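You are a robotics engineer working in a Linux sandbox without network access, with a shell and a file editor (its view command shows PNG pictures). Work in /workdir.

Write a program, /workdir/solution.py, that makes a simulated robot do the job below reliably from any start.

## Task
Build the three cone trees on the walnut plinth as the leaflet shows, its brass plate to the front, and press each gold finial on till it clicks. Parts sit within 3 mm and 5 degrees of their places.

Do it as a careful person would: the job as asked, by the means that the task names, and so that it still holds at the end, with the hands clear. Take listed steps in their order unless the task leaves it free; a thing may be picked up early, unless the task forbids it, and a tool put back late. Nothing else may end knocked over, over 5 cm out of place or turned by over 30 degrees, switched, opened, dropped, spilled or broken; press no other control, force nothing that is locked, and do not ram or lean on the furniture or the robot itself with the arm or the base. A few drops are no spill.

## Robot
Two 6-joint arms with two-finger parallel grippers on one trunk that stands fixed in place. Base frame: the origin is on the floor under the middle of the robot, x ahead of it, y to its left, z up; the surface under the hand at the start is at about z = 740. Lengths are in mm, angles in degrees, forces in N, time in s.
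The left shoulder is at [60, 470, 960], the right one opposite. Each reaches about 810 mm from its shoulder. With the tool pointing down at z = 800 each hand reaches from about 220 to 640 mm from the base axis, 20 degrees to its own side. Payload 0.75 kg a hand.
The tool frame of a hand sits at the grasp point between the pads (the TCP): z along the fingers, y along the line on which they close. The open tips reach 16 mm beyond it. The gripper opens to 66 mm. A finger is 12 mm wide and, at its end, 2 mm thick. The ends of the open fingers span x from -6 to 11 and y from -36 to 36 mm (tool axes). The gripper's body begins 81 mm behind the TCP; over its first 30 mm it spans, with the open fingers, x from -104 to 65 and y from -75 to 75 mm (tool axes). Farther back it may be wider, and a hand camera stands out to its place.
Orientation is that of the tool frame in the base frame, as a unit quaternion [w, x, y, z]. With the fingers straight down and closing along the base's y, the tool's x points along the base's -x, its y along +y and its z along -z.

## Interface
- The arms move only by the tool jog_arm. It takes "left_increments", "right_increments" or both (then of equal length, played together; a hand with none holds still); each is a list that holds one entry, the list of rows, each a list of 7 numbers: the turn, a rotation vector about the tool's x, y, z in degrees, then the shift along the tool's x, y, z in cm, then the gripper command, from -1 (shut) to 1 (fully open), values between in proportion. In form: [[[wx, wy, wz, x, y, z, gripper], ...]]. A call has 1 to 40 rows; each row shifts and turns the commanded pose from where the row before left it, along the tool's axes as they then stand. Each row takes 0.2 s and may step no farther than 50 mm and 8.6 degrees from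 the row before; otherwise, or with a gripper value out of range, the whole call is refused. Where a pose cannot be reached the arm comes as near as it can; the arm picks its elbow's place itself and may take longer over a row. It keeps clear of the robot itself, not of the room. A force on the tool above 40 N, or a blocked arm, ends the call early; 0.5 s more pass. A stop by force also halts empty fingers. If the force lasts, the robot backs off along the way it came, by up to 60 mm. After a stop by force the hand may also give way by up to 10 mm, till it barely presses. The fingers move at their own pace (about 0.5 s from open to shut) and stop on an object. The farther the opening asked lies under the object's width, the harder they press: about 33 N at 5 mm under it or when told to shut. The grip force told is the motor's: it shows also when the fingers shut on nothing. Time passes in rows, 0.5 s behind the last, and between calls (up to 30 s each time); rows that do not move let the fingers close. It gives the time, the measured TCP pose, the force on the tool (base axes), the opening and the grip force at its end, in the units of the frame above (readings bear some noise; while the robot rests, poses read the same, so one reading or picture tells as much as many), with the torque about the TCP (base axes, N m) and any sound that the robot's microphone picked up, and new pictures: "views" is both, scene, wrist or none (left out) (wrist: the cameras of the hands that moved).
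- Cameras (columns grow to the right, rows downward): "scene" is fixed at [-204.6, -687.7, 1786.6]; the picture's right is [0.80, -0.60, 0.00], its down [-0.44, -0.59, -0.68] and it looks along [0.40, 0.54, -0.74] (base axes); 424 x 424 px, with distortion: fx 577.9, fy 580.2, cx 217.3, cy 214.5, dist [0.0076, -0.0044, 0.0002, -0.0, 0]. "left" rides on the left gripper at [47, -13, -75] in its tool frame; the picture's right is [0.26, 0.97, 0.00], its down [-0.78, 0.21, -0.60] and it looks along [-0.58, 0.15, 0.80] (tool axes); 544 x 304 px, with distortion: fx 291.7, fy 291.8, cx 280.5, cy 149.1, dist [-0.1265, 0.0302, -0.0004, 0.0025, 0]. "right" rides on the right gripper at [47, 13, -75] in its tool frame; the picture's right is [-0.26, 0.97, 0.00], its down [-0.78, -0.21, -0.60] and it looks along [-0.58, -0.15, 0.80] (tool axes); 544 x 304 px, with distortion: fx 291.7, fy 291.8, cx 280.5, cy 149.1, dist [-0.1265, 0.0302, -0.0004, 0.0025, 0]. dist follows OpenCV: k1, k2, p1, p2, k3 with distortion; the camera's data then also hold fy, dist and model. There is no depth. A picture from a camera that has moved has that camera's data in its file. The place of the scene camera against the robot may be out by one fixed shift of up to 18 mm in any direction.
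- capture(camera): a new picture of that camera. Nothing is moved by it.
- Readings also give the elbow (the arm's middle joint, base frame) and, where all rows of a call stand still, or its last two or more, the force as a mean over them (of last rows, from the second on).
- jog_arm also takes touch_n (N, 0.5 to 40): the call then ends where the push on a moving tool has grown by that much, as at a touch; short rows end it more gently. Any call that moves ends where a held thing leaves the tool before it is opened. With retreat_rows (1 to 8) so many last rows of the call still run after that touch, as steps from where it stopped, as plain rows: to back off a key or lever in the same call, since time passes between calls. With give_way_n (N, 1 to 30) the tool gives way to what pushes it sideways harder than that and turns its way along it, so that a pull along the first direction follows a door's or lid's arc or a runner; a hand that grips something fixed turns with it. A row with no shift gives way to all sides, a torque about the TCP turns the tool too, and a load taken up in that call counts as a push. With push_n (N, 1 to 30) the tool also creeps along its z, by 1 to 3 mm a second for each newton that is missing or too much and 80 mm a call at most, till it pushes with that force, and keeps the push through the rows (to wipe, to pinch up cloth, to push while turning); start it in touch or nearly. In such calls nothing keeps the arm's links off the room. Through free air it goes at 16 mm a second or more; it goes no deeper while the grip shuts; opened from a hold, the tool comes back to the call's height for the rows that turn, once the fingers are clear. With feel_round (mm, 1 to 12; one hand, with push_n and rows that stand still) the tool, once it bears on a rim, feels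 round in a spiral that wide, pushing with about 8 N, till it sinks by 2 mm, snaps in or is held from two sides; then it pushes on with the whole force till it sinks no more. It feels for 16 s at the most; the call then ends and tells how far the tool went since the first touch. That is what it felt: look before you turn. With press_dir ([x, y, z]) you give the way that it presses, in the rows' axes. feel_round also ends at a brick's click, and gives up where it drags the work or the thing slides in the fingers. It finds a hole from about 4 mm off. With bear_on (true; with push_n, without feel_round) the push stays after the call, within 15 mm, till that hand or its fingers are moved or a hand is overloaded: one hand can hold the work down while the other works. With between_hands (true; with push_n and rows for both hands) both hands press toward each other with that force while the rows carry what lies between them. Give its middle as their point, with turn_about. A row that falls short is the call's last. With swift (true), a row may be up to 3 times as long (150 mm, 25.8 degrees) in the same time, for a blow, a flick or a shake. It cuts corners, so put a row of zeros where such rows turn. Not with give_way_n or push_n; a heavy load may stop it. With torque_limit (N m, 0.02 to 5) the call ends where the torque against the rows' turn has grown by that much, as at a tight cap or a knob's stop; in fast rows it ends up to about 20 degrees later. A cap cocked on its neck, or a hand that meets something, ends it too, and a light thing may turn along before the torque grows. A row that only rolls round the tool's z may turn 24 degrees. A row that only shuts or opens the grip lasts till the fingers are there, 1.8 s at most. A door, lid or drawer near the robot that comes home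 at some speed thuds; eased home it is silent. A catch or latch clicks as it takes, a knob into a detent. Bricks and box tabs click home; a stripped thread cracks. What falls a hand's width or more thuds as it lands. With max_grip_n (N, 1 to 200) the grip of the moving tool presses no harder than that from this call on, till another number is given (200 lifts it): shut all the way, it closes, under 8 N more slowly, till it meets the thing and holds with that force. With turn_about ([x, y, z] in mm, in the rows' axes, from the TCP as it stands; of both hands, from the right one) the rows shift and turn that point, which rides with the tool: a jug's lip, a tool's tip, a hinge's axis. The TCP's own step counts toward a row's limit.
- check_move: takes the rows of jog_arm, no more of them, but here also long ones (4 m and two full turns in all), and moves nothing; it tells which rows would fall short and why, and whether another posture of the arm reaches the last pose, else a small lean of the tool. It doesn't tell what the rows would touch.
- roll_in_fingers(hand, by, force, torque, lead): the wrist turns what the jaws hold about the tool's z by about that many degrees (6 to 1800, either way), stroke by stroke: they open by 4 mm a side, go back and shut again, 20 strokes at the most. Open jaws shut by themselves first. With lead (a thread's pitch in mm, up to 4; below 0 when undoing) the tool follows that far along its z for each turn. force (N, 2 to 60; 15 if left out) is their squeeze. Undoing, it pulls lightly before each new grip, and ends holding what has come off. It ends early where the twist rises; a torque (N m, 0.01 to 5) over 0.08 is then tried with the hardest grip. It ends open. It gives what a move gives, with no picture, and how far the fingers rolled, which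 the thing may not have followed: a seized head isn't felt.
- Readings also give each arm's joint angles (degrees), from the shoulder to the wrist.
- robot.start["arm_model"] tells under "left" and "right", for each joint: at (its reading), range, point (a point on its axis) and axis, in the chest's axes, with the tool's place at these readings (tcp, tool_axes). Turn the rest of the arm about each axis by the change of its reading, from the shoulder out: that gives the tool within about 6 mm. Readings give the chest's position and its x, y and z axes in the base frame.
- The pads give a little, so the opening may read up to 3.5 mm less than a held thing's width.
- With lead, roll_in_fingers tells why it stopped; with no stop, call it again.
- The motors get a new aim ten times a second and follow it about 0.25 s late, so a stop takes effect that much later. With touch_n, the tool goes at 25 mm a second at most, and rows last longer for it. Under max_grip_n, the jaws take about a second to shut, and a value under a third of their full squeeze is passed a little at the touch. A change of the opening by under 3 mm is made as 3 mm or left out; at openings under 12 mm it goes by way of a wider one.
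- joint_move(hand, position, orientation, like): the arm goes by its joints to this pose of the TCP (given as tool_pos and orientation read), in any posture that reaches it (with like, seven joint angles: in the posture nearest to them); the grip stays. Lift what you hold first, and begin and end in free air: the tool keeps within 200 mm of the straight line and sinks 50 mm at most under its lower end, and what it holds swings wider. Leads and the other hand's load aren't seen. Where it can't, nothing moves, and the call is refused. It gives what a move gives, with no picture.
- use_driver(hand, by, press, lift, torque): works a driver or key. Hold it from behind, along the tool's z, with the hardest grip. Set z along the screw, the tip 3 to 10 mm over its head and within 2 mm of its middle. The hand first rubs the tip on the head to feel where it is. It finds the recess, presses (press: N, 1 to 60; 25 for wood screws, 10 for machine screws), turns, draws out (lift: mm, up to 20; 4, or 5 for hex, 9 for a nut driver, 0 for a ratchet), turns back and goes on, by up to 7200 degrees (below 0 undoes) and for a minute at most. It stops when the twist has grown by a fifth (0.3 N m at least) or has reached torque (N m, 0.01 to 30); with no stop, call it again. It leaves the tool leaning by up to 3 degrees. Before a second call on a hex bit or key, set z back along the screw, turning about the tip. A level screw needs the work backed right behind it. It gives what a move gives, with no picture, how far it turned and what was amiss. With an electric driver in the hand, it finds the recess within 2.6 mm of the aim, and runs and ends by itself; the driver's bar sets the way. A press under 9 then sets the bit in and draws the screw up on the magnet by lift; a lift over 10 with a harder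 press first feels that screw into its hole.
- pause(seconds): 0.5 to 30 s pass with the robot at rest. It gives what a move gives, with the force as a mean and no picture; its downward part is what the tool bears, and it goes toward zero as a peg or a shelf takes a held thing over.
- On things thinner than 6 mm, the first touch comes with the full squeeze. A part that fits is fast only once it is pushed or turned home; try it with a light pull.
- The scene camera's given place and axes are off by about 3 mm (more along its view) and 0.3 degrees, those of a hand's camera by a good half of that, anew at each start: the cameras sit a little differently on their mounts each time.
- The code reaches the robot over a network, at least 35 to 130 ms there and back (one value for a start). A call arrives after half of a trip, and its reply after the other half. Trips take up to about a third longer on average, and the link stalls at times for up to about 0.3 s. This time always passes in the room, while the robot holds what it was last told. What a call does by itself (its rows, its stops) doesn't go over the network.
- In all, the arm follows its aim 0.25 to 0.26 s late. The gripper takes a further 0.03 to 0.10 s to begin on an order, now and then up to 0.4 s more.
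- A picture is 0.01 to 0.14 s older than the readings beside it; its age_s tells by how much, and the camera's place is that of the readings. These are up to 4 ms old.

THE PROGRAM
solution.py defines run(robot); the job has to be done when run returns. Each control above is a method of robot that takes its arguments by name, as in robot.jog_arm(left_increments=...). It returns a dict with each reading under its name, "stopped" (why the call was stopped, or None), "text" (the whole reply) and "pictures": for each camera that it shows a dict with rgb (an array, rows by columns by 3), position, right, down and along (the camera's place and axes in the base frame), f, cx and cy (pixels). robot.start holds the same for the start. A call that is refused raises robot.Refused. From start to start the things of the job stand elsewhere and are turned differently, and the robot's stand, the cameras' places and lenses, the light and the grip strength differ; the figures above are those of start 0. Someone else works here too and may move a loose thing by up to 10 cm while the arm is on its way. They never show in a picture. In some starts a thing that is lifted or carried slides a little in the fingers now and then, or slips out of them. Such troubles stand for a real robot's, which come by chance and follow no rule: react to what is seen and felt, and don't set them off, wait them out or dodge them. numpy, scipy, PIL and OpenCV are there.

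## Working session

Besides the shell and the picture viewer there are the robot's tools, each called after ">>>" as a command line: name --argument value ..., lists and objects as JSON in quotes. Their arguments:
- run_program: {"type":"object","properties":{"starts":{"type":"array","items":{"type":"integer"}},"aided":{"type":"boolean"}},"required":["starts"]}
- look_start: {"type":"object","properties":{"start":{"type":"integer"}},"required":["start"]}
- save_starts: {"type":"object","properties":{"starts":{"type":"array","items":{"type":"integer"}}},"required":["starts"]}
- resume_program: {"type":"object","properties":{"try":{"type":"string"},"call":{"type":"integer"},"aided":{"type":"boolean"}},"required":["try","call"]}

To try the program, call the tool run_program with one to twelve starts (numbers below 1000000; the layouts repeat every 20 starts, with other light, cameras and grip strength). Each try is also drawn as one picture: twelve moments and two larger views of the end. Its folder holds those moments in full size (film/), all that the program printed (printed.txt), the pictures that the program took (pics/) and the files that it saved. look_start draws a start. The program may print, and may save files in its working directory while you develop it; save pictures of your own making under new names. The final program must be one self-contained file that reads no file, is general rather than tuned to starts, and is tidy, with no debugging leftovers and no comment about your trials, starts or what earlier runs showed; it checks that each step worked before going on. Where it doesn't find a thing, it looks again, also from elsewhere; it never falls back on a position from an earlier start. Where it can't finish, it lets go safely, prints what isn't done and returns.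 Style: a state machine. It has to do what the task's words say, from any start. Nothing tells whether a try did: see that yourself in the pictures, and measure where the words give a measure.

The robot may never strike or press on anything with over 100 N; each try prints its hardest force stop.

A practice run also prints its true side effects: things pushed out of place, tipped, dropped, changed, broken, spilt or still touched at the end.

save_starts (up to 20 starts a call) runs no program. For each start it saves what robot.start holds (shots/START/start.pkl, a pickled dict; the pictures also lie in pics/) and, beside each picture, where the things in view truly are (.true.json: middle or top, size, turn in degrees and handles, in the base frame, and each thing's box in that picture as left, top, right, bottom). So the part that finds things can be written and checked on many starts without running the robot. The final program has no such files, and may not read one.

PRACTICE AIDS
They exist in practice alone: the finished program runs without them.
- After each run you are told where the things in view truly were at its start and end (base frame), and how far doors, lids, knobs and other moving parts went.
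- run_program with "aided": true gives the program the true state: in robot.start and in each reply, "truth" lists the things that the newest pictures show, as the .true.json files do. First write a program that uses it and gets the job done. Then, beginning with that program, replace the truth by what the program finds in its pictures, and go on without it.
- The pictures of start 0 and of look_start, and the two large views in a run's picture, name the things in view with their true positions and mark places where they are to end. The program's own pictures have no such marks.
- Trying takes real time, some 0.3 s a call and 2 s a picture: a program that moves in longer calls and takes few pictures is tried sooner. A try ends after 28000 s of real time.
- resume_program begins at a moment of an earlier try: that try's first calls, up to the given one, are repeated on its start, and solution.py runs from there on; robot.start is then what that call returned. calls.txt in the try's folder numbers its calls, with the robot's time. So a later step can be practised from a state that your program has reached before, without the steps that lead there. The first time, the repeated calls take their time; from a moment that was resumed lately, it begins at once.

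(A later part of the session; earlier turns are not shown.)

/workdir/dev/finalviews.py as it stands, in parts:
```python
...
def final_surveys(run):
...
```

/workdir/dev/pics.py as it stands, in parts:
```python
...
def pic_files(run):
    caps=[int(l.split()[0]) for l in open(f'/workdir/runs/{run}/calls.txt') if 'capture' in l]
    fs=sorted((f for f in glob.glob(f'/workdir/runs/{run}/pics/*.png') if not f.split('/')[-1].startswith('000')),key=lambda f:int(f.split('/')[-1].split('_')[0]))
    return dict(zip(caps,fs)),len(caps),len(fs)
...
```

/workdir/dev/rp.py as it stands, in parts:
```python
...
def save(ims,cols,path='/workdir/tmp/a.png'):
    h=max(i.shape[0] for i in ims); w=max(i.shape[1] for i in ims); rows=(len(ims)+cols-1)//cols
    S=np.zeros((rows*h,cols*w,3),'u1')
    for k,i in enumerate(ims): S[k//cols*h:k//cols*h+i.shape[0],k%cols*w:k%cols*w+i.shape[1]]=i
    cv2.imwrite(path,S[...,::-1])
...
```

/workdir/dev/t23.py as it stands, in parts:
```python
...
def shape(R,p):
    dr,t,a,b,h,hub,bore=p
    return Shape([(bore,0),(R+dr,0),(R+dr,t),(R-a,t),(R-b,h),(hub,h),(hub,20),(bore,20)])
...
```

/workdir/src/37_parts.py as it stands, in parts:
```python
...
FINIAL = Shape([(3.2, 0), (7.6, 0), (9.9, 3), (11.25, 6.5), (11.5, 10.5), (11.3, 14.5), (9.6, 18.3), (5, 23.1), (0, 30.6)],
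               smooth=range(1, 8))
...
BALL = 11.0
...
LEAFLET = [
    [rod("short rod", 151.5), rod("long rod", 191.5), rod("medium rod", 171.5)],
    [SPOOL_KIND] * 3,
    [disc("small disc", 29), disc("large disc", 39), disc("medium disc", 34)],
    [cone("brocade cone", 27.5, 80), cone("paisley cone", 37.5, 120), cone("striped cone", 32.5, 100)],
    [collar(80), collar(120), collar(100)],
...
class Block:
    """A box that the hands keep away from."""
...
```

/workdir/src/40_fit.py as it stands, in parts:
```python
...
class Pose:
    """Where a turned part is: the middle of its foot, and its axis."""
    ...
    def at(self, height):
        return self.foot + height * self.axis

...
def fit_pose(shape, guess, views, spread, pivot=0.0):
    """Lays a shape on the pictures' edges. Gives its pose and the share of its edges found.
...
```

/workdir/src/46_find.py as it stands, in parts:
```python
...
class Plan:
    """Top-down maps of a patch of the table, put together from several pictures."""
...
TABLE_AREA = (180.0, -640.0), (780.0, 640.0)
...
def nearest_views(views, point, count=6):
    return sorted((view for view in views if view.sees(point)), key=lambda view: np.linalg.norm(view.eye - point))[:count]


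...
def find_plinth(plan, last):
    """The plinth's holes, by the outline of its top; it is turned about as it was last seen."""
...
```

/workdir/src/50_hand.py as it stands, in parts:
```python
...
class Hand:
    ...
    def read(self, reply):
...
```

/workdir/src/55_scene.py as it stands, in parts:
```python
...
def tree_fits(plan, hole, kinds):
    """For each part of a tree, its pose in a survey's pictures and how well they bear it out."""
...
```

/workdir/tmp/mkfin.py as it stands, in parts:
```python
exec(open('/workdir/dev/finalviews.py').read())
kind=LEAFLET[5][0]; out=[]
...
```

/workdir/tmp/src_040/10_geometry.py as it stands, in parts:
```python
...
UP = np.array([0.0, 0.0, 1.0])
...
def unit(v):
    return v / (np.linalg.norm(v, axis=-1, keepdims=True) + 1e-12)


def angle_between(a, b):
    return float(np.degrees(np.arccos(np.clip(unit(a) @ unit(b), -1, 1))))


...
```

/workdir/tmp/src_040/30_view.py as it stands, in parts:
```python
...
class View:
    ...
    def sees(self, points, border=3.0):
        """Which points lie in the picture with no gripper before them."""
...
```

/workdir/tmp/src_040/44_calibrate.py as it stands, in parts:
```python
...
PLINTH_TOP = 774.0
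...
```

View /workdir/runs/048_start211/film.png

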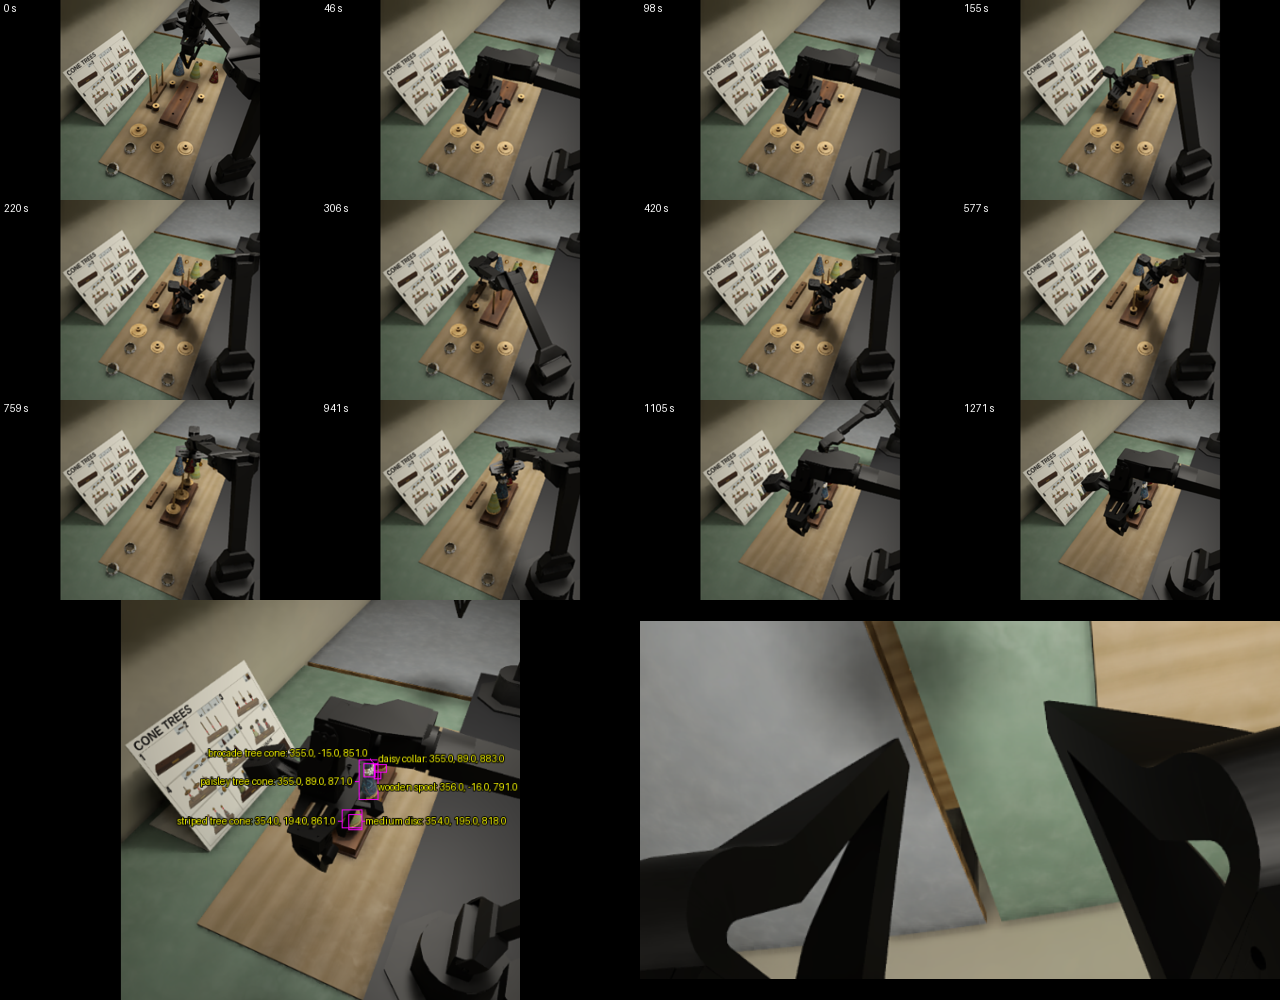

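```bash
cd /workdir && cat dev/pics.py dev/finalviews.py; ls runs/048_start211 runs/048_start211/film; ls runs/048_start211/pics | tail -5; head -c 1500 runs/048_start215/calls.txt
```

```text
import glob,json,numpy as np
from PIL import Image
def pic_files(run):
    caps=[int(l.split()[0]) for l in open(f'/workdir/runs/{run}/calls.txt') if 'capture' in l]
    fs=sorted((f for f in glob.glob(f'/workdir/runs/{run}/pics/*.png') if not f.split('/')[-1].startswith('000')),key=lambda f:int(f.split('/')[-1].split('_')[0]))
    return dict(zip(caps,fs)),len(caps),len(fs)
def get(run,n): return np.array(Image.open(pic_files(run)[0][n]).convert('RGB'))
exec(open('/workdir/dev/rp.py').read())
from pics import *
def pic(run,m,k):
    d=json.load(open(m[k][:-4]+'.json')); d['rgb']=np.array(Image.open(m[k]).convert('RGB')); return d
def final_surveys(run):
    m,_,_=pic_files(run); ks=sorted(m); side=lambda k:'left' if 'left' in m[k].split('/')[-1] else 'right'
    K={h:Kinematics(1 if h=='right' else -1) for h in MOUNTS}
    for h in K: K[h].mount=MOUNTS[h]; K[h].cal=CAL_START.copy()
    first=[i for i in range(len(ks)-21) if all(side(x)=='left' for x in ks[i:i+11]) and all(side(x)=='right' for x in ks[i+11:i+22]) and ks[i+21]-ks[i]<60]
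    mk=lambda k,o=66:HandView(pic(run,m,k),K[side(k)],o)
    V=[mk(k) for k in ks[:22]]; holes=Calibration(V).solve()
    return [ks[i:i+22] for i in first],mk,holes
runs/048_start211:
calls.txt
film
film.png
pics
printed.txt
solution.py

runs/048_start211/film:
00_0s.png
01_46s.png
02_98s.png
03_155s.png
04_220s.png
05_306s.png
06_420s.png
07_577s.png
08_759s.png
09_941s.png
10_1105s.png
11_1271s.png
971_right.png
973_right.json
973_right.png
975_right.json
975_right.png
1 3.4 s jog_arm
2 7.4 s jog_arm
3 9.2 s jog_arm
4 9.2 s capture
5 11.8 s jog_arm
6 11.9 s capture
7 15.5 s jog_arm
8 15.6 s capture
9 19.8 s jog_arm
10 19.9 s capture
11 22.5 s jog_arm
12 22.6 s capture
13 24.4 s jog_arm
14 24.4 s capture
15 26.9 s jog_arm
16 26.9 s capture
17 29.7 s jog_arm
18 29.8 s capture
19 32.4 s jog_arm
20 32.5 s capture
21 36.1 s jog_arm
22 36.2 s capture
23 38.6 s jog_arm
24 38.7 s capture
25 43.5 s jog_arm
26 45.3 s jog_arm
27 45.3 s capture
28 48.0 s jog_arm
29 48.0 s capture
30 51.6 s jog_arm
31 51.7 s capture
32 56.0 s jog_arm
33 56.0 s capture
34 58.6 s jog_arm
35 58.7 s capture
36 60.5 s jog_arm
37 60.6 s capture
38 63.0 s jog_arm
39 63.1 s capture
40 65.9 s jog_arm
41 66.0 s capture
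42 68.6 s jog_arm
43 68.6 s capture
44 72.3 s jog_arm
45 72.3 s capture
46 74.8 s jog_arm
47 74.8 s capture
48 79.6 s jog_arm
49 91.8 s jog_arm
50 97.5 s jog_arm
51 97.6 s capture
52 99.6 s jog_arm
53 99.7 s capture
54 101.9 s jog_arm
55 103.1 s jog_arm
56 103.2 s capture
57 104.7 s jog_arm
58 105.7 s jog_arm
59 106.4 s jog_arm
60 107.2 s jog_arm
61 109.0 s jog_arm
62 110.0 s jog_arm
63 111.0 s jog_arm
64 112.2 s jog_arm
65 113.2 s jog_arm
66 114.1 s jog_arm
67 114.2 s capture
68 117.1 s jog_arm
69 117.2 s capture
70 118.0 s jog_arm
71 118.8 s jog_arm
72 119.6 s jog_arm
73 120.4 s jog_arm
74 121.1 s jog_arm
75 121.9 s jog_arm
76 122.9 s jog_arm
77 123.7 s jog_arm
78 124.5 s jog_arm
79 125.5 s jog_arm
80 127.0 s jog_arm
81 129.0 s jog_arm
82 129.1 s capture
83 134.3
```

```bash
cd /workdir && cat > dev/endcheck.py <<'EOF'
import sys; sys.path.insert(0,'/workdir/dev')
exec(open('/workdir/dev/finalviews.py').read())
rows=[]
for run in sys.argv[2:]:
    surveys,mk,holes=final_surveys(run)
    m,_,_=pic_files(run); ks=sorted(m)[-22:]
    V=[mk(k) for k in ks]
    H=np.array(holes[:3])*[1,1,0]+PLINTH_TOP*UP; across=unit(H[2]-H[0])
    last=Block(H[1]-14*UP,(98,328,28),np.column_stack([np.cross(across,UP),across,UP]))
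    plan=Plan(V,*TABLE_AREA); H2=find_plinth(plan,last)
    yaw=lambda H:np.degrees(np.arctan2(-(H[2]-H[0])[0],(H[2]-H[0])[1]))
    print(run,'plinth moved',np.round(H2[1]-H[1],1)[:2],'yaw',round(yaw(H),1),'->',round(yaw(H2),1))
    for t in range(3):
        kinds=[s[t] for s in LEAFLET]; f=tree_fits(plan,H2[t],kinds)
        g=Pose(H2[t]+kinds[5].seat*UP); p,s=fit_pose(FINIAL,g,nearest_views(V,g.at(12),8),(2.2,2.2,2,2,2,0),BALL)
        print('  tree',t,' '.join(f"{k.role} {np.round((q.at(k.shape.height/2)-H2[t])[:2],1)} s{s_:.2f}" for k,(q,s_) in list(zip(kinds,f))[3:5]),'collar dz',round(f[4][0].foot[2]-H2[t][2]-kinds[4].seat,1),'| finial',np.round(p.at(15)-g.at(15),1),'tilt',round(angle_between(p.axis,UP),1),f's{s:.2f}')
    pts=np.vstack([H2+170*UP,H2])
    best=sorted(V,key=lambda v:-(v.sees(pts).sum()+2*(1-abs(unit(v.eye-H2[1]-100*UP)[2]))))[:2]
    rows.append(np.hstack([cv2.putText(v.rgb.copy(),run,(5,18),0,0.6,(255,255,0),2) for v in best]))
Image.fromarray(np.vstack(rows)).save(sys.argv[1])
EOF
time python3 dev/endcheck.py tmp/end048.png 048_start207 048_start211 048_start215 048_start238; grep -n -i "stop\|heard\|snap" runs/048_start215/calls.txt | head
```

```text
048_start207 plinth moved [ 1.1 -0.9] yaw 0.1 -> 0.2
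  tree 0 cone [-0.6  0.1] s0.47 collar [-0.7  0. ] s0.83 collar dz 0.7 | finial [-0.4  0.1  0.3] tilt 0.7 s0.66
  tree 1 cone [-0.9  0.5] s0.48 collar [-1.1  0.4] s0.78 collar dz 1.3 | finial [-0.4  0.2  0.5] tilt 1.8 s0.71
  tree 2 cone [-1.8 -0.6] s0.36 collar [-1.5 -0.5] s0.69 collar dz 0.7 | finial [-0.3  0.3  0.7] tilt 0.7 s0.74
048_start211 plinth moved [-0.  -0.5] yaw -0.1 -> 0.1
  tree 0 cone [-0.5  0.4] s0.47 collar [-0.7  0.4] s0.84 collar dz 1.1 | finial [-0.1 -0.   0.2] tilt 0.6 s0.64
  tree 1 cone [-0.2  0.4] s0.50 collar [-0.3  0.5] s0.78 collar dz 1.4 | finial [-0.2 -0.2  0.3] tilt 1.7 s0.69
  tree 2 cone [-0.8 -1.3] s0.39 collar [-0.8 -1.2] s0.69 collar dz 0.2 | finial [-0.8 -0.1  0.4] tilt 2.2 s0.75
048_start215 plinth moved [ 1.  -0.6] yaw 0.0 -> -0.3
  tree 0 cone [0.3 0.1] s0.43 collar [ 0.1 -0. ] s0.85 collar dz 1.5 | finial [-0.5  0.1  0.3] tilt 0.4 s0.53
  tree 1 cone [-0.8  0.7] s0.54 collar [-1.   0.7] s0.76 collar dz 2.1 | finial [-0.2  0.1  0.8] tilt 0.7 s0.70
  tree 2 cone [-0.3 -0.1] s0.43 collar [-0.3 -0.2] s0.67 collar dz 1.2 | finial [ 0.2 -0.   0.3] tilt 0.7 s0.66
048_start238 plinth moved [-0.2 -0.1] yaw -0.3 -> 0.1
  tree 0 cone [0.4 1.1] s0.40 collar [0.4 1.2] s0.77 collar dz 1.7 | finial [-0.2  0.4  0.4] tilt 0.4 s0.62
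  tree 1 cone [-0.6 -1.7] s0.47 collar [-0.8 -1.6] s0.79 collar dz 1.2 | finial [-0.5 -0.2  0.4] tilt 1.6 s0.51
  tree 2 cone [-0.1  0.2] s0.43 collar [-0.1  0.2] s0.74 collar dz 1.2 | finial [0.  0.5 0.3] tilt 0.4 s0.65
real	0m22.810s
user	0m34.311s
sys	0m0.228s
```

View /workdir/tmp/end048.png

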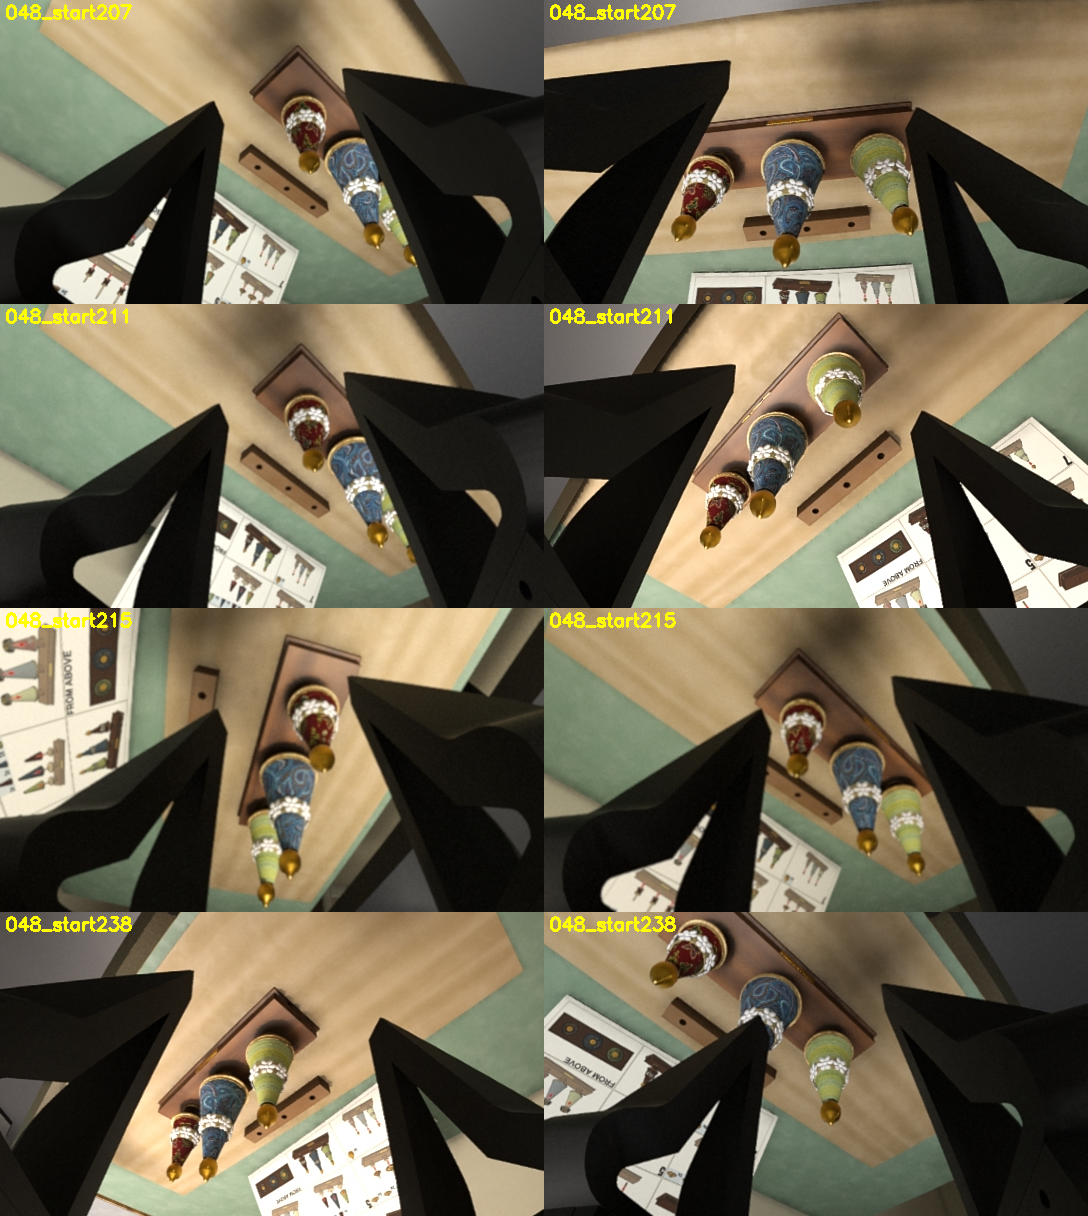

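```bash
cd /workdir; for r in runs/048_*; do echo "$r: $(cat $r/printed.txt | cut -c1-90 | tr '\n' '|')"; done; python3 - <<'EOF'
import sys; sys.path.insert(0,'/workdir/dev')
from pics import *
m,_,_=pic_files('048_start215')
L=[l.split() for l in open('/workdir/runs/048_start215/calls.txt')]
s=''
for a,b in zip(L,L[1:]):
    n=int(b[0])
    if n<700: continue
    if n%20==0: s+=f'\n{n}: '
    s+=('L ' if 'left' in m[n] else 'R ') if b[-1]=='capture' else f'{float(b[1])-float(a[1]):.1f} '
print(s)
EOF
```

```text
runs/048_start201: trouble: the large disc was not seen where it had been|trouble: the finial was not seen where it had been|
runs/048_start203: trouble: the medium rod has slid in the fingers|
runs/048_start205: 
runs/048_start207: 
runs/048_start211: trouble: the small disc did not go all the way down|
runs/048_start213: 
runs/048_start215: trouble: the right arm stopped early: stopped in row 8 (right hand): the force on the tool|
runs/048_start217: 
runs/048_start219: trouble: the paisley cone was not seen where it had been|
runs/048_start234: trouble: the spool was not seen where it had been|
runs/048_start236: 
runs/048_start238: 

700: 1.0 1.0 1.0 0.7 1.0 1.4 2.1 L 3.1 L 2.2 L 5.2 1.0 L 1.4 1.0 0.8 0.8 2.0 
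720: 1.8 L 4.5 L 0.9 0.9 1.0 1.1 0.9 1.2 1.0 1.0 1.0 1.0 0.8 0.7 1.0 1.2 2.0 L 
740: 5.7 5.0 R 2.6 R 4.9 1.2 R 1.4 1.0 0.8 0.7 0.8 1.8 1.8 R 4.6 R 0.9 0.8 
760: 0.8 0.8 0.7 0.8 0.8 0.8 1.0 0.9 1.0 1.0 1.0 1.0 1.0 1.0 1.0 1.6 0.8 1.4 2.0 R 
780: 5.2 4.8 1.1 L 1.8 0.8 0.8 0.8 1.0 2.6 1.0 1.4 2.1 L 5.6 4.5 R 2.8 R 4.3 
800: 0.9 R 1.4 1.0 0.8 0.8 1.9 1.8 R 4.3 R 1.1 0.8 0.8 0.7 0.8 0.8 0.8 0.8 1.0 
820: 1.0 1.1 0.9 1.0 1.0 1.0 1.0 1.1 1.4 0.8 1.4 2.0 R 3.0 1.2 R 1.8 0.8 0.8 0.8 
840: 1.0 2.1 1.1 1.2 1.8 4.9 1.8 L 2.6 L 3.7 L 4.2 L 2.6 L 1.8 L 2.4 L 
860: 2.8 L 2.6 L 3.6 L 2.6 L 4.8 1.8 R 2.7 R 3.7 R 4.3 R 2.6 R 1.8 
880: R 2.4 R 2.8 R 2.6 R 3.6 R 2.4 R 4.8 R 4.7 R 2.2 R 3.9 R 2.9 
900: R 6.2 1.1 R 1.4 1.0 0.8 0.8 1.8 1.7 R 6.2 R 0.9 0.8 0.8 0.9 0.8 0.7 0.9 
920: 1.0 0.9 1.0 1.0 1.0 1.0 1.0 1.0 1.0 0.9 1.6 0.8 1.4 2.0 R 6.2 4.3 1.0 L 1.8 
940: 0.8 0.8 0.8 1.0 2.6 2.6 1.0 1.4 2.2 L 4.3 1.8 L 2.6 L 3.7 L 4.3 L 2.7 
960: L 1.8 L 2.4 L 2.9 L 2.7 L 3.7 L 2.6 L 4.9 1.8 R 2.6 R 3.6 R 
980: 4.2 R 2.6 R 1.8 R 2.4 R 2.8 R 2.9 R 3.6 R 2.7 R 4.8 10.5 1.2 1.4 
1000: 1.0 0.8 0.8 2.6 0.9 0.8 1.0 1.4 2.0 1.7 1.1 1.4 1.3 0.7 0.8 1.8 0.9 0.8 0.8 1.0 
1020: 1.4 1.9 4.4 1.8 L 2.6 L 3.6 L 4.2 L 2.7 L 1.8 L 2.2 L 2.8 L 2.6 
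1040: L 3.6 L 2.7 L 4.9 1.8 R 2.6 R 3.6 R 4.2 R 2.6 R 1.8 R 2.7 R 
1060: 2.9 R 2.7 R 3.6 R 2.6 R 4.8 
```

>>> run_program --starts '[5000,5002,5004,5006,5008,5009,5010,5012,73408,73414,91207,91210]'

```text
start 5000: the program ran to its end; ended at 1248 s after 989 calls; force stops 0; side effects: none; picture: runs/049_start5000/film.png
truly, at the start (base frame, mm): medium rod middle [490.0, -80.0, 832.0], turned -90.0 degrees; wooden spool middle [259.0, 13.0, 763.0], turned -101.0 degrees; medium disc middle [240.0, 235.0, 756.0], turned -90.0 degrees; striped tree cone middle [347.0, -242.0, 796.0], turned -167.0 degrees; daisy collar middle [484.0, 386.0, 756.0], turned -136.0 degrees; long rod middle [490.0, 60.0, 842.0], turned -90.0 degrees; wooden spool middle [538.0, 3.0, 763.0], turned 129.0 degrees; large disc middle [481.0, 213.0, 756.0], turned -5.0 degrees; paisley tree cone middle [474.0, -256.0, 806.0], turned -156.0 degrees; daisy collar middle [271.0, 354.0, 756.0], turned -15.0 degrees; short rod middle [490.0, -10.0, 822.0], turned -90.0 degrees; wooden spool middle [246.0, -101.0, 763.0], turned 162.0 degrees; small disc middle [392.0, 371.0, 756.0], turned 144.0 degrees; brocade tree cone middle [240.0, -265.0, 786.0], turned 50.0 degrees; daisy collar middle [288.0, 438.0, 756.0], turned -47.0 degrees; gold finial middle [436.0, -368.0, 757.0], turned 123.0 degrees
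truly, at the end (base frame, mm): medium disc middle [353.0, 95.0, 818.0], turned 28.0 degrees; striped tree cone middle [353.0, 95.0, 861.0], turned -65.0 degrees; daisy collar middle [354.0, -10.0, 883.0], turned 135.0 degrees; large disc middle [354.0, -11.0, 818.0], turned -83.0 degrees; paisley tree cone middle [354.0, -10.0, 871.0], turned -102.0 degrees; daisy collar middle [353.0, 95.0, 863.0], turned -106.0 degrees; small disc middle [355.0, -116.0, 818.0], turned 36.0 degrees; brocade tree cone middle [353.0, -116.0, 851.0], turned 93.0 degrees; daisy collar middle [353.0, -116.0, 843.0], turned 157.0 degrees; gold finial middle [353.0, 95.0, 928.0], turned 84.0 degrees; gold finial middle [355.0, -116.0, 908.0], turned 6.0 degrees; gold finial middle [354.0, -10.0, 948.0], turned 48.0 degrees

start 5002: the program ran to its end; ended at 1476 s after 1082 calls; force stops 1, the hardest at 109 N; side effects: none; picture: runs/049_start5002/film.png
truly, at the start (base frame, mm): medium rod middle [540.0, -130.0, 832.0], turned -90.0 degrees; wooden spool middle [295.0, 52.0, 763.0], turned 178.0 degrees; medium disc middle [290.0, 185.0, 756.0], turned -90.0 degrees; striped tree cone middle [405.0, -315.0, 796.0], turned -90.0 degrees; daisy collar middle [511.0, 363.0, 756.0], turned -4.0 degrees; long rod middle [540.0, 10.0, 842.0], turned -90.0 degrees; wooden spool middle [302.0, -169.0, 763.0], turned -150.0 degrees; large disc middle [538.0, 167.0, 756.0], turned -123.0 degrees; paisley tree cone middle [525.0, -315.0, 806.0], turned -20.0 degrees; daisy collar middle [417.0, 343.0, 756.0], turned 151.0 degrees; short rod middle [540.0, -60.0, 822.0], turned -90.0 degrees; wooden spool middle [312.0, -35.0, 763.0], turned 20.0 degrees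; small disc middle [571.0, 276.0, 756.0], turned -112.0 degrees; brocade tree cone middle [290.0, -315.0, 786.0], turned 50.0 degrees; daisy collar middle [330.0, 322.0, 756.0], turned 78.0 degrees; gold finial middle [476.0, -415.0, 757.0], turned 108.0 degrees
truly, at the end (base frame, mm): wooden spool middle [404.0, -166.0, 791.0], turned -179.0 degrees; medium disc middle [405.0, 45.0, 818.0], turned -151.0 degrees; striped tree cone middle [404.0, 45.0, 861.0], turned -139.0 degrees; daisy collar middle [406.0, -61.0, 883.0], turned -136.0 degrees; wooden spool middle [405.0, 44.0, 791.0], turned -104.0 degrees; large disc middle [405.0, -61.0, 818.0], turned -144.0 degrees; paisley tree cone middle [406.0, -61.0, 871.0], turned -1.0 degrees; daisy collar middle [404.0, 45.0, 863.0], turned 81.0 degrees; small disc middle [404.0, -166.0, 818.0], turned -148.0 degrees; brocade tree cone middle [404.0, -166.0, 851.0], turned 14.0 degrees; daisy collar middle [404.0, -166.0, 843.0], turned -17.0 degrees; gold finial middle [405.0, -60.0, 948.0], turned -129.0 degrees; gold finial middle [404.0, -166.0, 908.0], turned -99.0 degrees; gold finial middle [405.0, 45.0, 928.0], turned 154.0 degrees
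trouble: the left arm stopped early: stopped in row 7 (left hand): the force on the tool passed its limit at 109 N (the readings are from after the stop); the commanded pose is now the measured one

start 5004: the program ran to its end; ended at 1341 s after 973 calls; force stops 0; side effects: none; picture: runs/049_start5004/film.png
truly, at the start (base frame, mm): medium rod middle [540.0, -30.0, 832.0], turned -90.0 degrees; wooden spool middle [298.0, 120.0, 763.0], turned -2.0 degrees; medium disc middle [290.0, 285.0, 756.0], turned -90.0 degrees; striped tree cone middle [405.0, -215.0, 796.0], turned -90.0 degrees; daisy collar middle [513.0, 451.0, 756.0], turned 31.0 degrees; long rod middle [540.0, 110.0, 842.0], turned -90.0 degrees; wooden spool middle [280.0, 70.0, 763.0], turned -90.0 degrees; large disc middle [567.0, 291.0, 756.0], turned 47.0 degrees; paisley tree cone middle [543.0, -242.0, 806.0], turned 84.0 degrees; daisy collar middle [422.0, 427.0, 756.0], turned 89.0 degrees; short rod middle [540.0, 40.0, 822.0], turned -90.0 degrees; wooden spool middle [301.0, -122.0, 763.0], turned -45.0 degrees; small disc middle [406.0, 326.0, 756.0], turned -5.0 degrees; brocade tree cone middle [290.0, -215.0, 786.0], turned 50.0 degrees; daisy collar middle [305.0, 410.0, 756.0], turned -90.0 degrees; gold finial middle [495.0, -330.0, 761.0], turned -90.0 degrees
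truly, at the end (base frame, mm): wooden spool middle [405.0, 39.0, 791.0], turned -13.0 degrees; medium disc middle [405.0, 144.0, 818.0], turned -42.0 degrees; striped tree cone middle [405.0, 144.0, 861.0], turned -162.0 degrees; daisy collar middle [404.0, 40.0, 883.0], turned 23.0 degrees; large disc middle [404.0, 39.0, 818.0], turned 120.0 degrees; paisley tree cone middle [404.0, 40.0, 871.0], turned 91.0 degrees; daisy collar middle [405.0, 144.0, 863.0], turned 102.0 degrees; wooden spool middle [405.0, 144.0, 791.0], turned -63.0 degrees; brocade tree cone middle [404.0, -66.0, 851.0], turned 7.0 degrees; daisy collar middle [404.0, -66.0, 843.0], turned -36.0 degrees; gold finial middle [405.0, 39.0, 948.0], turned -94.0 degrees; gold finial middle [405.0, -66.0, 908.0], turned -117.0 degrees

start 5006: the program ran to its end; ended at 1155 s after 893 calls; force stops 0; side effects: none; picture: runs/049_start5006/film.png
truly, at the start (base frame, mm): medium rod middle [540.0, -80.0, 832.0], turned -90.0 degrees; wooden spool middle [280.0, 90.0, 763.0], turned -90.0 degrees; medium disc middle [290.0, 235.0, 756.0], turned -90.0 degrees; striped tree cone middle [405.0, -265.0, 796.0], turned -90.0 degrees; daisy collar middle [473.0, 381.0, 756.0], turned 92.0 degrees; long rod middle [540.0, 60.0, 842.0], turned -90.0 degrees; wooden spool middle [523.0, -137.0, 763.0], turned -9.0 degrees; large disc middle [555.0, 226.0, 756.0], turned -167.0 degrees; paisley tree cone middle [525.0, -265.0, 806.0], turned -20.0 degrees; daisy collar middle [393.0, 419.0, 756.0], turned 45.0 degrees; short rod middle [540.0, -10.0, 822.0], turned -90.0 degrees; wooden spool middle [505.0, -56.0, 763.0], turned 89.0 degrees; small disc middle [443.0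, 215.0, 756.0], turned -99.0 degrees; brocade tree cone middle [290.0, -265.0, 786.0], turned 50.0 degrees; daisy collar middle [305.0, 360.0, 756.0], turned -90.0 degrees; gold finial middle [495.0, -380.0, 761.0], turned -90.0 degrees
truly, at the end (base frame, mm): medium disc middle [405.0, 94.0, 818.0], turned -144.0 degrees; striped tree cone middle [405.0, 93.0, 861.0], turned -138.0 degrees; daisy collar middle [405.0, -12.0, 883.0], turned -19.0 degrees; wooden spool middle [405.0, 94.0, 791.0], turned -45.0 degrees; large disc middle [406.0, -12.0, 818.0], turned 158.0 degrees; paisley tree cone middle [405.0, -12.0, 871.0], turned -20.0 degrees; daisy collar middle [405.0, 93.0, 863.0], turned -4.0 degrees; wooden spool middle [406.0, -117.0, 791.0], turned 154.0 degrees; small disc middle [405.0, -117.0, 818.0], turned -9.0 degrees; brocade tree cone middle [405.0, -118.0, 851.0], turned 10.0 degrees; daisy collar middle [405.0, -118.0, 843.0], turned 157.0 degrees; gold finial middle [405.0, -12.0, 948.0], turned -89.0 degrees; gold finial middle [405.0, 94.0, 928.0], turned 150.0 degrees; gold finial middle [405.0, -118.0, 908.0], turned -126.0 degrees

start 5008: the program ran to its end; ended at 1486 s after 1068 calls; force stops 0; side effects: none; picture: runs/049_start5008/film.png
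truly, at the start (base frame, mm): medium rod middle [490.0, -80.0, 832.0], turned -90.0 degrees; wooden spool middle [448.0, 13.0, 763.0], turned 95.0 degrees; medium disc middle [240.0, 235.0, 756.0], turned -90.0 degrees; striped tree cone middle [359.0, -245.0, 796.0], turned 129.0 degrees; daisy collar middle [459.0, 401.0, 756.0], turned -84.0 degrees; long rod middle [490.0, 60.0, 842.0], turned -90.0 degrees; wooden spool middle [508.0, -146.0, 763.0], turned 153.0 degrees; large disc middle [519.0, 250.0, 756.0], turned -40.0 degrees; paisley tree cone middle [475.0, -265.0, 806.0], turned -20.0 degrees; daisy collar middle [311.0, 324.0, 756.0], turned -155.0 degrees; short rod middle [490.0, -10.0, 822.0], turned -90.0 degrees; wooden spool middle [230.0, -50.0, 763.0], turned -90.0 degrees; small disc middle [356.0, 209.0, 756.0], turned -107.0 degrees; brocade tree cone middle [259.0, -252.0, 786.0], turned -175.0 degrees; daisy collar middle [359.0, 446.0, 755.0], turned -39.0 degrees; gold finial middle [445.0, -380.0, 761.0], turned -90.0 degrees
truly, at the end (base frame, mm): wooden spool middle [355.0, -13.0, 791.0], turned 95.0 degrees; medium disc middle [355.0, 92.0, 818.0], turned -36.0 degrees; striped tree cone middle [355.0, 92.0, 861.0], turned 76.0 degrees; daisy collar middle [355.0, -14.0, 883.0], turned -114.0 degrees; wooden spool middle [355.0, -118.0, 791.0], turned 179.0 degrees; large disc middle [355.0, -13.0, 818.0], turned 27.0 degrees; paisley tree cone middle [355.0, -14.0, 871.0], turned -14.0 degrees; daisy collar middle [355.0, 92.0, 863.0], turned -137.0 degrees; wooden spool middle [355.0, 92.0, 791.0], turned 161.0 degrees; small disc middle [355.0, -118.0, 818.0], turned -5.0 degrees; brocade tree cone middle [354.0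, -118.0, 851.0], turned 131.0 degrees; daisy collar middle [354.0, -118.0, 843.0], turned 172.0 degrees; gold finial middle [355.0, -118.0, 908.0], turned -86.0 degrees; gold finial middle [354.0, 92.0, 928.0], turned 168.0 degrees; gold finial middle [355.0, -13.0, 948.0], turned -174.0 degrees

start 5009: the program ran to its end; ended at 1308 s after 1000 calls; force stops 0; side effects: none; picture: runs/049_start5009/film.png
truly, at the start (base frame, mm): medium rod middle [540.0, 20.0, 832.0], turned -90.0 degrees; wooden spool middle [317.0, 225.0, 763.0], turned 140.0 degrees; medium disc middle [290.0, 335.0, 756.0], turned -90.0 degrees; striped tree cone middle [385.0, -176.0, 796.0], turned -1.0 degrees; daisy collar middle [554.0, 523.0, 756.0], turned -172.0 degrees; long rod middle [540.0, 160.0, 842.0], turned -90.0 degrees; wooden spool middle [544.0, 247.0, 763.0], turned 28.0 degrees; large disc middle [512.0, 408.0, 756.0], turned 12.0 degrees; paisley tree cone middle [525.0, -165.0, 806.0], turned -20.0 degrees; daisy collar middle [374.0, 436.0, 756.0], turned -179.0 degrees; short rod middle [540.0, 90.0, 822.0], turned -90.0 degrees; wooden spool middle [301.0, -76.0, 763.0], turned 168.0 degrees; small disc middle [399.0, 349.0, 756.0], turned -157.0 degrees; brocade tree cone middle [290.0, -165.0, 786.0], turned 50.0 degrees; daisy collar middle [451.0, 527.0, 756.0], turned 172.0 degrees; gold finial middle [495.0, -280.0, 761.0], turned -90.0 degrees
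truly, at the end (base frame, mm): wooden spool middle [406.0, 194.0, 791.0], turned -22.0 degrees; medium disc middle [406.0, 195.0, 818.0], turned -48.0 degrees; striped tree cone middle [406.0, 195.0, 861.0], turned -79.0 degrees; daisy collar middle [406.0, -17.0, 843.0], turned 165.0 degrees; wooden spool middle [406.0, -16.0, 791.0], turned 23.0 degrees; large disc middle [406.0, 89.0, 818.0], turned 100.0 degrees; paisley tree cone middle [405.0, 90.0, 871.0], turned 102.0 degrees; daisy collar middle [406.0, 195.0, 862.0], turned -120.0 degrees; wooden spool middle [406.0, 90.0, 791.0], turned -106.0 degrees; small disc middle [406.0, -16.0, 818.0], turned -128.0 degrees; brocade tree cone middle [406.0, -17.0, 851.0], turned 56.0 degrees; daisy collar middle [405.0, 90.0, 883.0], turned -137.0 degrees; gold finial middle [406.0, 89.0, 948.0], turned 26.0 degrees; gold finial middle [406.0, -16.0, 908.0], turned -10.0 degrees; gold finial middle [406.0, 195.0, 928.0], turned 38.0 degrees

start 5010: the program ran to its end; ended at 1565 s after 1086 calls; force stops 0; side effects: none; picture: runs/049_start5010/film.png
truly, at the start (base frame, mm): medium rod middle [540.0, -30.0, 832.0], turned -90.0 degrees; wooden spool middle [497.0, 22.0, 763.0], turned 2.0 degrees; medium disc middle [290.0, 285.0, 756.0], turned -90.0 degrees; striped tree cone middle [405.0, -215.0, 796.0], turned -90.0 degrees; daisy collar middle [520.0, 377.0, 756.0], turned 20.0 degrees; long rod middle [540.0, 110.0, 842.0], turned -90.0 degrees; wooden spool middle [301.0, 165.0, 763.0], turned 30.0 degrees; large disc middle [499.0, 282.0, 756.0], turned -167.0 degrees; paisley tree cone middle [525.0, -215.0, 806.0], turned -20.0 degrees; daisy collar middle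 [431.0, 434.0, 756.0], turned 26.0 degrees; short rod middle [540.0, 40.0, 822.0], turned -90.0 degrees; wooden spool middle [569.0, -113.0, 763.0], turned -141.0 degrees; small disc middle [391.0, 330.0, 756.0], turned -173.0 degrees; brocade tree cone middle [290.0, -215.0, 786.0], turned 50.0 degrees; daisy collar middle [305.0, 410.0, 756.0], turned -90.0 degrees; gold finial middle [495.0, -330.0, 761.0], turned -90.0 degrees
truly, at the end (base frame, mm): wooden spool middle [406.0, 144.0, 791.0], turned -134.0 degrees; medium disc middle [405.0, 145.0, 818.0], turned -34.0 degrees; striped tree cone middle [406.0, 145.0, 861.0], turned -162.0 degrees; daisy collar middle [404.0, -65.0, 843.0], turned 18.0 degrees; large disc middle [405.0, 39.0, 818.0], turned -83.0 degrees; paisley tree cone middle [405.0, 39.0, 871.0], turned -24.0 degrees; daisy collar middle [406.0, 145.0, 863.0], turned 89.0 degrees; wooden spool middle [405.0, -66.0, 791.0], turned -117.0 degrees; small disc middle [405.0, -66.0, 818.0], turned -136.0 degrees; brocade tree cone middle [404.0, -65.0, 851.0], turned 8.0 degrees; daisy collar middle [405.0, 39.0, 883.0], turned -73.0 degrees; gold finial middle [405.0, 40.0, 948.0], turned -86.0 degrees; gold finial middle [405.0, -66.0, 908.0], turned -108.0 degrees; gold finial middle [405.0, 144.0, 928.0], turned -174.0 degrees
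trouble: the paisley cone was not seen where it had been

start 5012: the program ran to its end; ended at 1371 s after 1053 calls; force stops 0; side effects: none; picture: runs/049_start5012/film.png
truly, at the start (base frame, mm): medium rod middle [490.0, -80.0, 832.0], turned -90.0 degrees; wooden spool middle [230.0, 90.0, 763.0], turned -90.0 degrees; medium disc middle [270.0, 209.0, 756.0], turned 106.0 degrees; striped tree cone middle [355.0, -265.0, 796.0], turned -90.0 degrees; daisy collar middle [472.0, 365.0, 756.0], turned -176.0 degrees; long rod middle [490.0, 60.0, 842.0], turned -90.0 degrees; wooden spool middle [446.0, -37.0, 763.0], turned 155.0 degrees; large disc middle [508.0, 269.0, 756.0], turned -21.0 degrees; paisley tree cone middle [475.0, -265.0, 806.0], turned -20.0 degrees; daisy collar middle [368.0, 428.0, 756.0], turned -28.0 degrees; short rod middle [490.0, -10.0, 822.0], turned -90.0 degrees; wooden spool middle [274.0, -41.0, 763.0], turned 87.0 degrees; small disc middle [378.0, 206.0, 756.0], turned -101.0 degrees; brocade tree cone middle [240.0, -265.0, 786.0], turned 50.0 degrees; daisy collar middle [267.0, 398.0, 756.0], turned -171.0 degrees; gold finial middle [355.0, -380.0, 761.0], turned -90.0 degrees
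truly, at the end (base frame, mm): medium disc middle [354.0, 94.0, 818.0], turned -133.0 degrees; striped tree cone middle [355.0, 93.0, 861.0], turned 24.0 degrees; daisy collar middle [355.0, -12.0, 883.0], turned 88.0 degrees; large disc middle [355.0, -12.0, 818.0], turned -92.0 degrees; paisley tree cone middle [355.0, -12.0, 871.0], turned -14.0 degrees; daisy collar middle [355.0, 93.0, 863.0], turned 164.0 degrees; small disc middle [355.0, -117.0, 818.0], turned -7.0 degrees; brocade tree cone middle [355.0, -117.0, 851.0], turned 113.0 degrees; daisy collar middle [355.0, -117.0, 843.0], turned 23.0 degrees; gold finial middle [355.0, 93.0, 928.0], turned 122.0 degrees; gold finial middle [356.0, -117.0, 908.0], turned 24.0 degrees; gold finial middle [355.0, -11.0, 948.0], turned 62.0 degrees
trouble: the spool did not go on

start 73408: the program ran to its end; ended at 1812 s after 1232 calls; force stops 0; side effects: none; picture: runs/049_start73408/film.png
truly, at the start (base frame, mm): medium rod middle [490.0, -80.0, 832.0], turned -90.0 degrees; wooden spool middle [448.0, 13.0, 763.0], turned 95.0 degrees; medium disc middle [240.0, 235.0, 756.0], turned -90.0 degrees; striped tree cone middle [359.0, -245.0, 796.0], turned 129.0 degrees; daisy collar middle [459.0, 401.0, 756.0], turned -84.0 degrees; long rod middle [490.0, 60.0, 842.0], turned -90.0 degrees; wooden spool middle [508.0, -146.0, 763.0], turned 153.0 degrees; large disc middle [519.0, 250.0, 756.0], turned -40.0 degrees; paisley tree cone middle [475.0, -265.0, 806.0], turned -20.0 degrees; daisy collar middle [311.0, 324.0, 756.0], turned -155.0 degrees; short rod middle [490.0, -10.0, 822.0], turned -90.0 degrees; wooden spool middle [230.0, -50.0, 763.0], turned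 -90.0 degrees; small disc middle [356.0, 209.0, 756.0], turned -107.0 degrees; brocade tree cone middle [259.0, -252.0, 786.0], turned -175.0 degrees; daisy collar middle [359.0, 446.0, 755.0], turned -39.0 degrees; gold finial middle [445.0, -380.0, 761.0], turned -90.0 degrees
truly, at the end (base frame, mm): medium disc middle [353.0, 92.0, 818.0], turned -31.0 degrees; striped tree cone middle [354.0, 92.0, 861.0], turned 62.0 degrees; daisy collar middle [355.0, -14.0, 882.0], turned -79.0 degrees; wooden spool middle [355.0, -118.0, 791.0], turned -170.0 degrees; large disc middle [355.0, -13.0, 818.0], turned 38.0 degrees; paisley tree cone middle [355.0, -14.0, 871.0], turned -15.0 degrees; daisy collar middle [354.0, 92.0, 863.0], turned -138.0 degrees; small disc middle [355.0, -118.0, 818.0], turned -7.0 degrees; brocade tree cone middle [356.0, -118.0, 851.0], turned 129.0 degrees; daisy collar middle [356.0, -118.0, 843.0], turned 170.0 degrees; gold finial middle [355.0, -118.0, 908.0], turned -92.0 degrees; gold finial middle [354.0, 92.0, 928.0], turned 176.0 degrees; gold finial middle [355.0, -13.0, 948.0], turned -173.0 degrees

start 73414: the program ran to its end; ended at 1161 s after 889 calls; force stops 0; side effects: none; picture: runs/049_start73414/film.png
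truly, at the start (base frame, mm): medium rod middle [490.0, -80.0, 832.0], turned -90.0 degrees; wooden spool middle [230.0, 90.0, 763.0], turned -90.0 degrees; medium disc middle [240.0, 235.0, 756.0], turned -90.0 degrees; striped tree cone middle [355.0, -265.0, 796.0], turned -90.0 degrees; daisy collar middle [499.0, 374.0, 756.0], turned 83.0 degrees; long rod middle [490.0, 60.0, 842.0], turned -90.0 degrees; wooden spool middle [440.0, -43.0, 763.0], turned 93.0 degrees; large disc middle [521.0, 257.0, 756.0], turned -129.0 degrees; paisley tree cone middle [463.0, -256.0, 806.0], turned 1.0 degrees; daisy collar middle [362.0, 423.0, 756.0], turned 155.0 degrees; short rod middle [490.0, -10.0, 822.0], turned -90.0 degrees; wooden spool middle [260.0, 161.0, 763.0], turned -28.0 degrees; small disc middle [359.0, 219.0, 756.0], turned 95.0 degrees; brocade tree cone middle [240.0, -265.0, 786.0], turned 50.0 degrees; daisy collar middle [267.0, 401.0, 756.0], turned 120.0 degrees; gold finial middle [445.0, -380.0, 761.0], turned -90.0 degrees
truly, at the end (base frame, mm): medium disc middle [354.0, 93.0, 818.0], turned 24.0 degrees; striped tree cone middle [354.0, 93.0, 861.0], turned -144.0 degrees; daisy collar middle [354.0, -10.0, 883.0], turned -14.0 degrees; large disc middle [354.0, -11.0, 818.0], turned 163.0 degrees; paisley tree cone middle [354.0, -10.0, 871.0], turned 10.0 degrees; daisy collar middle [354.0, 93.0, 863.0], turned -13.0 degrees; small disc middle [354.0, -116.0, 818.0], turned 8.0 degrees; brocade tree cone middle [354.0, -116.0, 851.0], turned 2.0 degrees; daisy collar middle [354.0, -116.0, 843.0], turned 1.0 degrees; gold finial middle [353.0, -11.0, 948.0], turned -82.0 degrees; gold finial middle [353.0, -116.0, 908.0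], turned -127.0 degrees; gold finial middle [354.0, 94.0, 928.0], turned -148.0 degrees

start 91207: the program ran to its end; ended at 1544 s after 1063 calls; force stops 0; side effects: none; picture: runs/049_start91207/film.png
truly, at the start (base frame, mm): medium rod middle [490.0, 20.0, 832.0], turned -90.0 degrees; wooden spool middle [557.0, 168.0, 760.0], turned -27.0 degrees; medium disc middle [270.0, 322.0, 756.0], turned 79.0 degrees; striped tree cone middle [355.0, -165.0, 796.0], turned -90.0 degrees; daisy collar middle [378.0, 545.0, 755.0], turned -165.0 degrees; long rod middle [490.0, 160.0, 842.0], turned -90.0 degrees; wooden spool middle [554.0, 96.0, 761.0], turned -54.0 degrees; large disc middle [502.0, 327.0, 756.0], turned -106.0 degrees; paisley tree cone middle [475.0, -165.0, 806.0], turned -20.0 degrees; daisy collar middle [494.0, 434.0, 756.0], turned 91.0 degrees; short rod middle [490.0, 90.0, 822.0], turned -90.0 degrees; wooden spool middle [437.0, 59.0, 763.0], turned 1.0 degrees; small disc middle [377.0, 365.0, 756.0], turned -161.0 degrees; brocade tree cone middle [265.0, -161.0, 786.0], turned 126.0 degrees; daisy collar middle [255.0, 460.0, 756.0], turned -90.0 degrees; gold finial middle [432.0, -293.0, 757.0], turned 51.0 degrees
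truly, at the end (base frame, mm): wooden spool middle [356.0, 195.0, 791.0], turned 17.0 degrees; medium disc middle [356.0, 195.0, 818.0], turned -163.0 degrees; striped tree cone middle [357.0, 194.0, 861.0], turned -43.0 degrees; daisy collar middle [357.0, 194.0, 862.0], turned 88.0 degrees; paisley tree cone middle [356.0, 90.0, 871.0], turned 30.0 degrees; daisy collar middle [354.0, -16.0, 843.0], turned -21.0 degrees; wooden spool middle [355.0, -15.0, 791.0], turned 107.0 degrees; small disc middle [355.0, -16.0, 818.0], turned 126.0 degrees; brocade tree cone middle [354.0, -16.0, 851.0], turned 162.0 degrees; daisy collar middle [356.0, 90.0, 883.0], turned 57.0 degrees; gold finial middle [355.0, -16.0, 908.0], turned -31.0 degrees; gold finial middle [355.0, 89.0, 948.0], turned 170.0 degrees
trouble: the right arm stopped early: stopped in row 6 (right hand): the held thing left the tool; the commanded pose is now the measured one

start 91210: the program ran to its end; ended at 1374 s after 1008 calls; force stops 1, the hardest at 313 N; side effects: none; picture: runs/049_start91210/film.png
truly, at the start (base frame, mm): medium rod middle [540.0, -30.0, 832.0], turned -90.0 degrees; wooden spool middle [497.0, 22.0, 763.0], turned 2.0 degrees; medium disc middle [290.0, 285.0, 756.0], turned -90.0 degrees; striped tree cone middle [405.0, -215.0, 796.0], turned -90.0 degrees; daisy collar middle [520.0, 377.0, 756.0], turned 20.0 degrees; long rod middle [540.0, 110.0, 842.0], turned -90.0 degrees; wooden spool middle [301.0, 165.0, 763.0], turned 30.0 degrees; large disc middle [499.0, 282.0, 756.0], turned -167.0 degrees; paisley tree cone middle [525.0, -215.0, 806.0], turned -20.0 degrees; daisy collar middle [431.0, 434.0, 756.0], turned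 26.0 degrees; short rod middle [540.0, 40.0, 822.0], turned -90.0 degrees; wooden spool middle [569.0, -113.0, 763.0], turned -141.0 degrees; small disc middle [391.0, 330.0, 756.0], turned -173.0 degrees; brocade tree cone middle [290.0, -215.0, 786.0], turned 50.0 degrees; daisy collar middle [305.0, 410.0, 756.0], turned -90.0 degrees; gold finial middle [495.0, -330.0, 761.0], turned -90.0 degrees
truly, at the end (base frame, mm): wooden spool middle [406.0, 145.0, 791.0], turned 124.0 degrees; medium disc middle [463.0, 147.0, 776.0], turned -162.0 degrees; striped tree cone middle [420.0, 144.0, 863.0], turned 165.0 degrees; daisy collar middle [405.0, -65.0, 843.0], turned 18.0 degrees; wooden spool middle [405.0, 40.0, 791.0], turned 37.0 degrees; large disc middle [405.0, 40.0, 818.0], turned -82.0 degrees; paisley tree cone middle [403.0, 41.0, 871.0], turned -20.0 degrees; daisy collar middle [501.0, 137.0, 768.0], turned 17.0 degrees; brocade tree cone middle [405.0, -65.0, 851.0], turned 14.0 degrees; daisy collar middle [403.0, 41.0, 883.0], turned -5.0 degrees; gold finial middle [406.0, -66.0, 908.0], turned -112.0 degrees
trouble: the left arm stopped early: stopped in row 7 (left hand): the force on the tool passed its limit at 313 N (the readings are from after the stop); the commanded pose is now the measured one
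trouble: a disc was not found
trouble: a disc was not found
not done: the left tree lacks medium disc, striped cone, collar, finial
```

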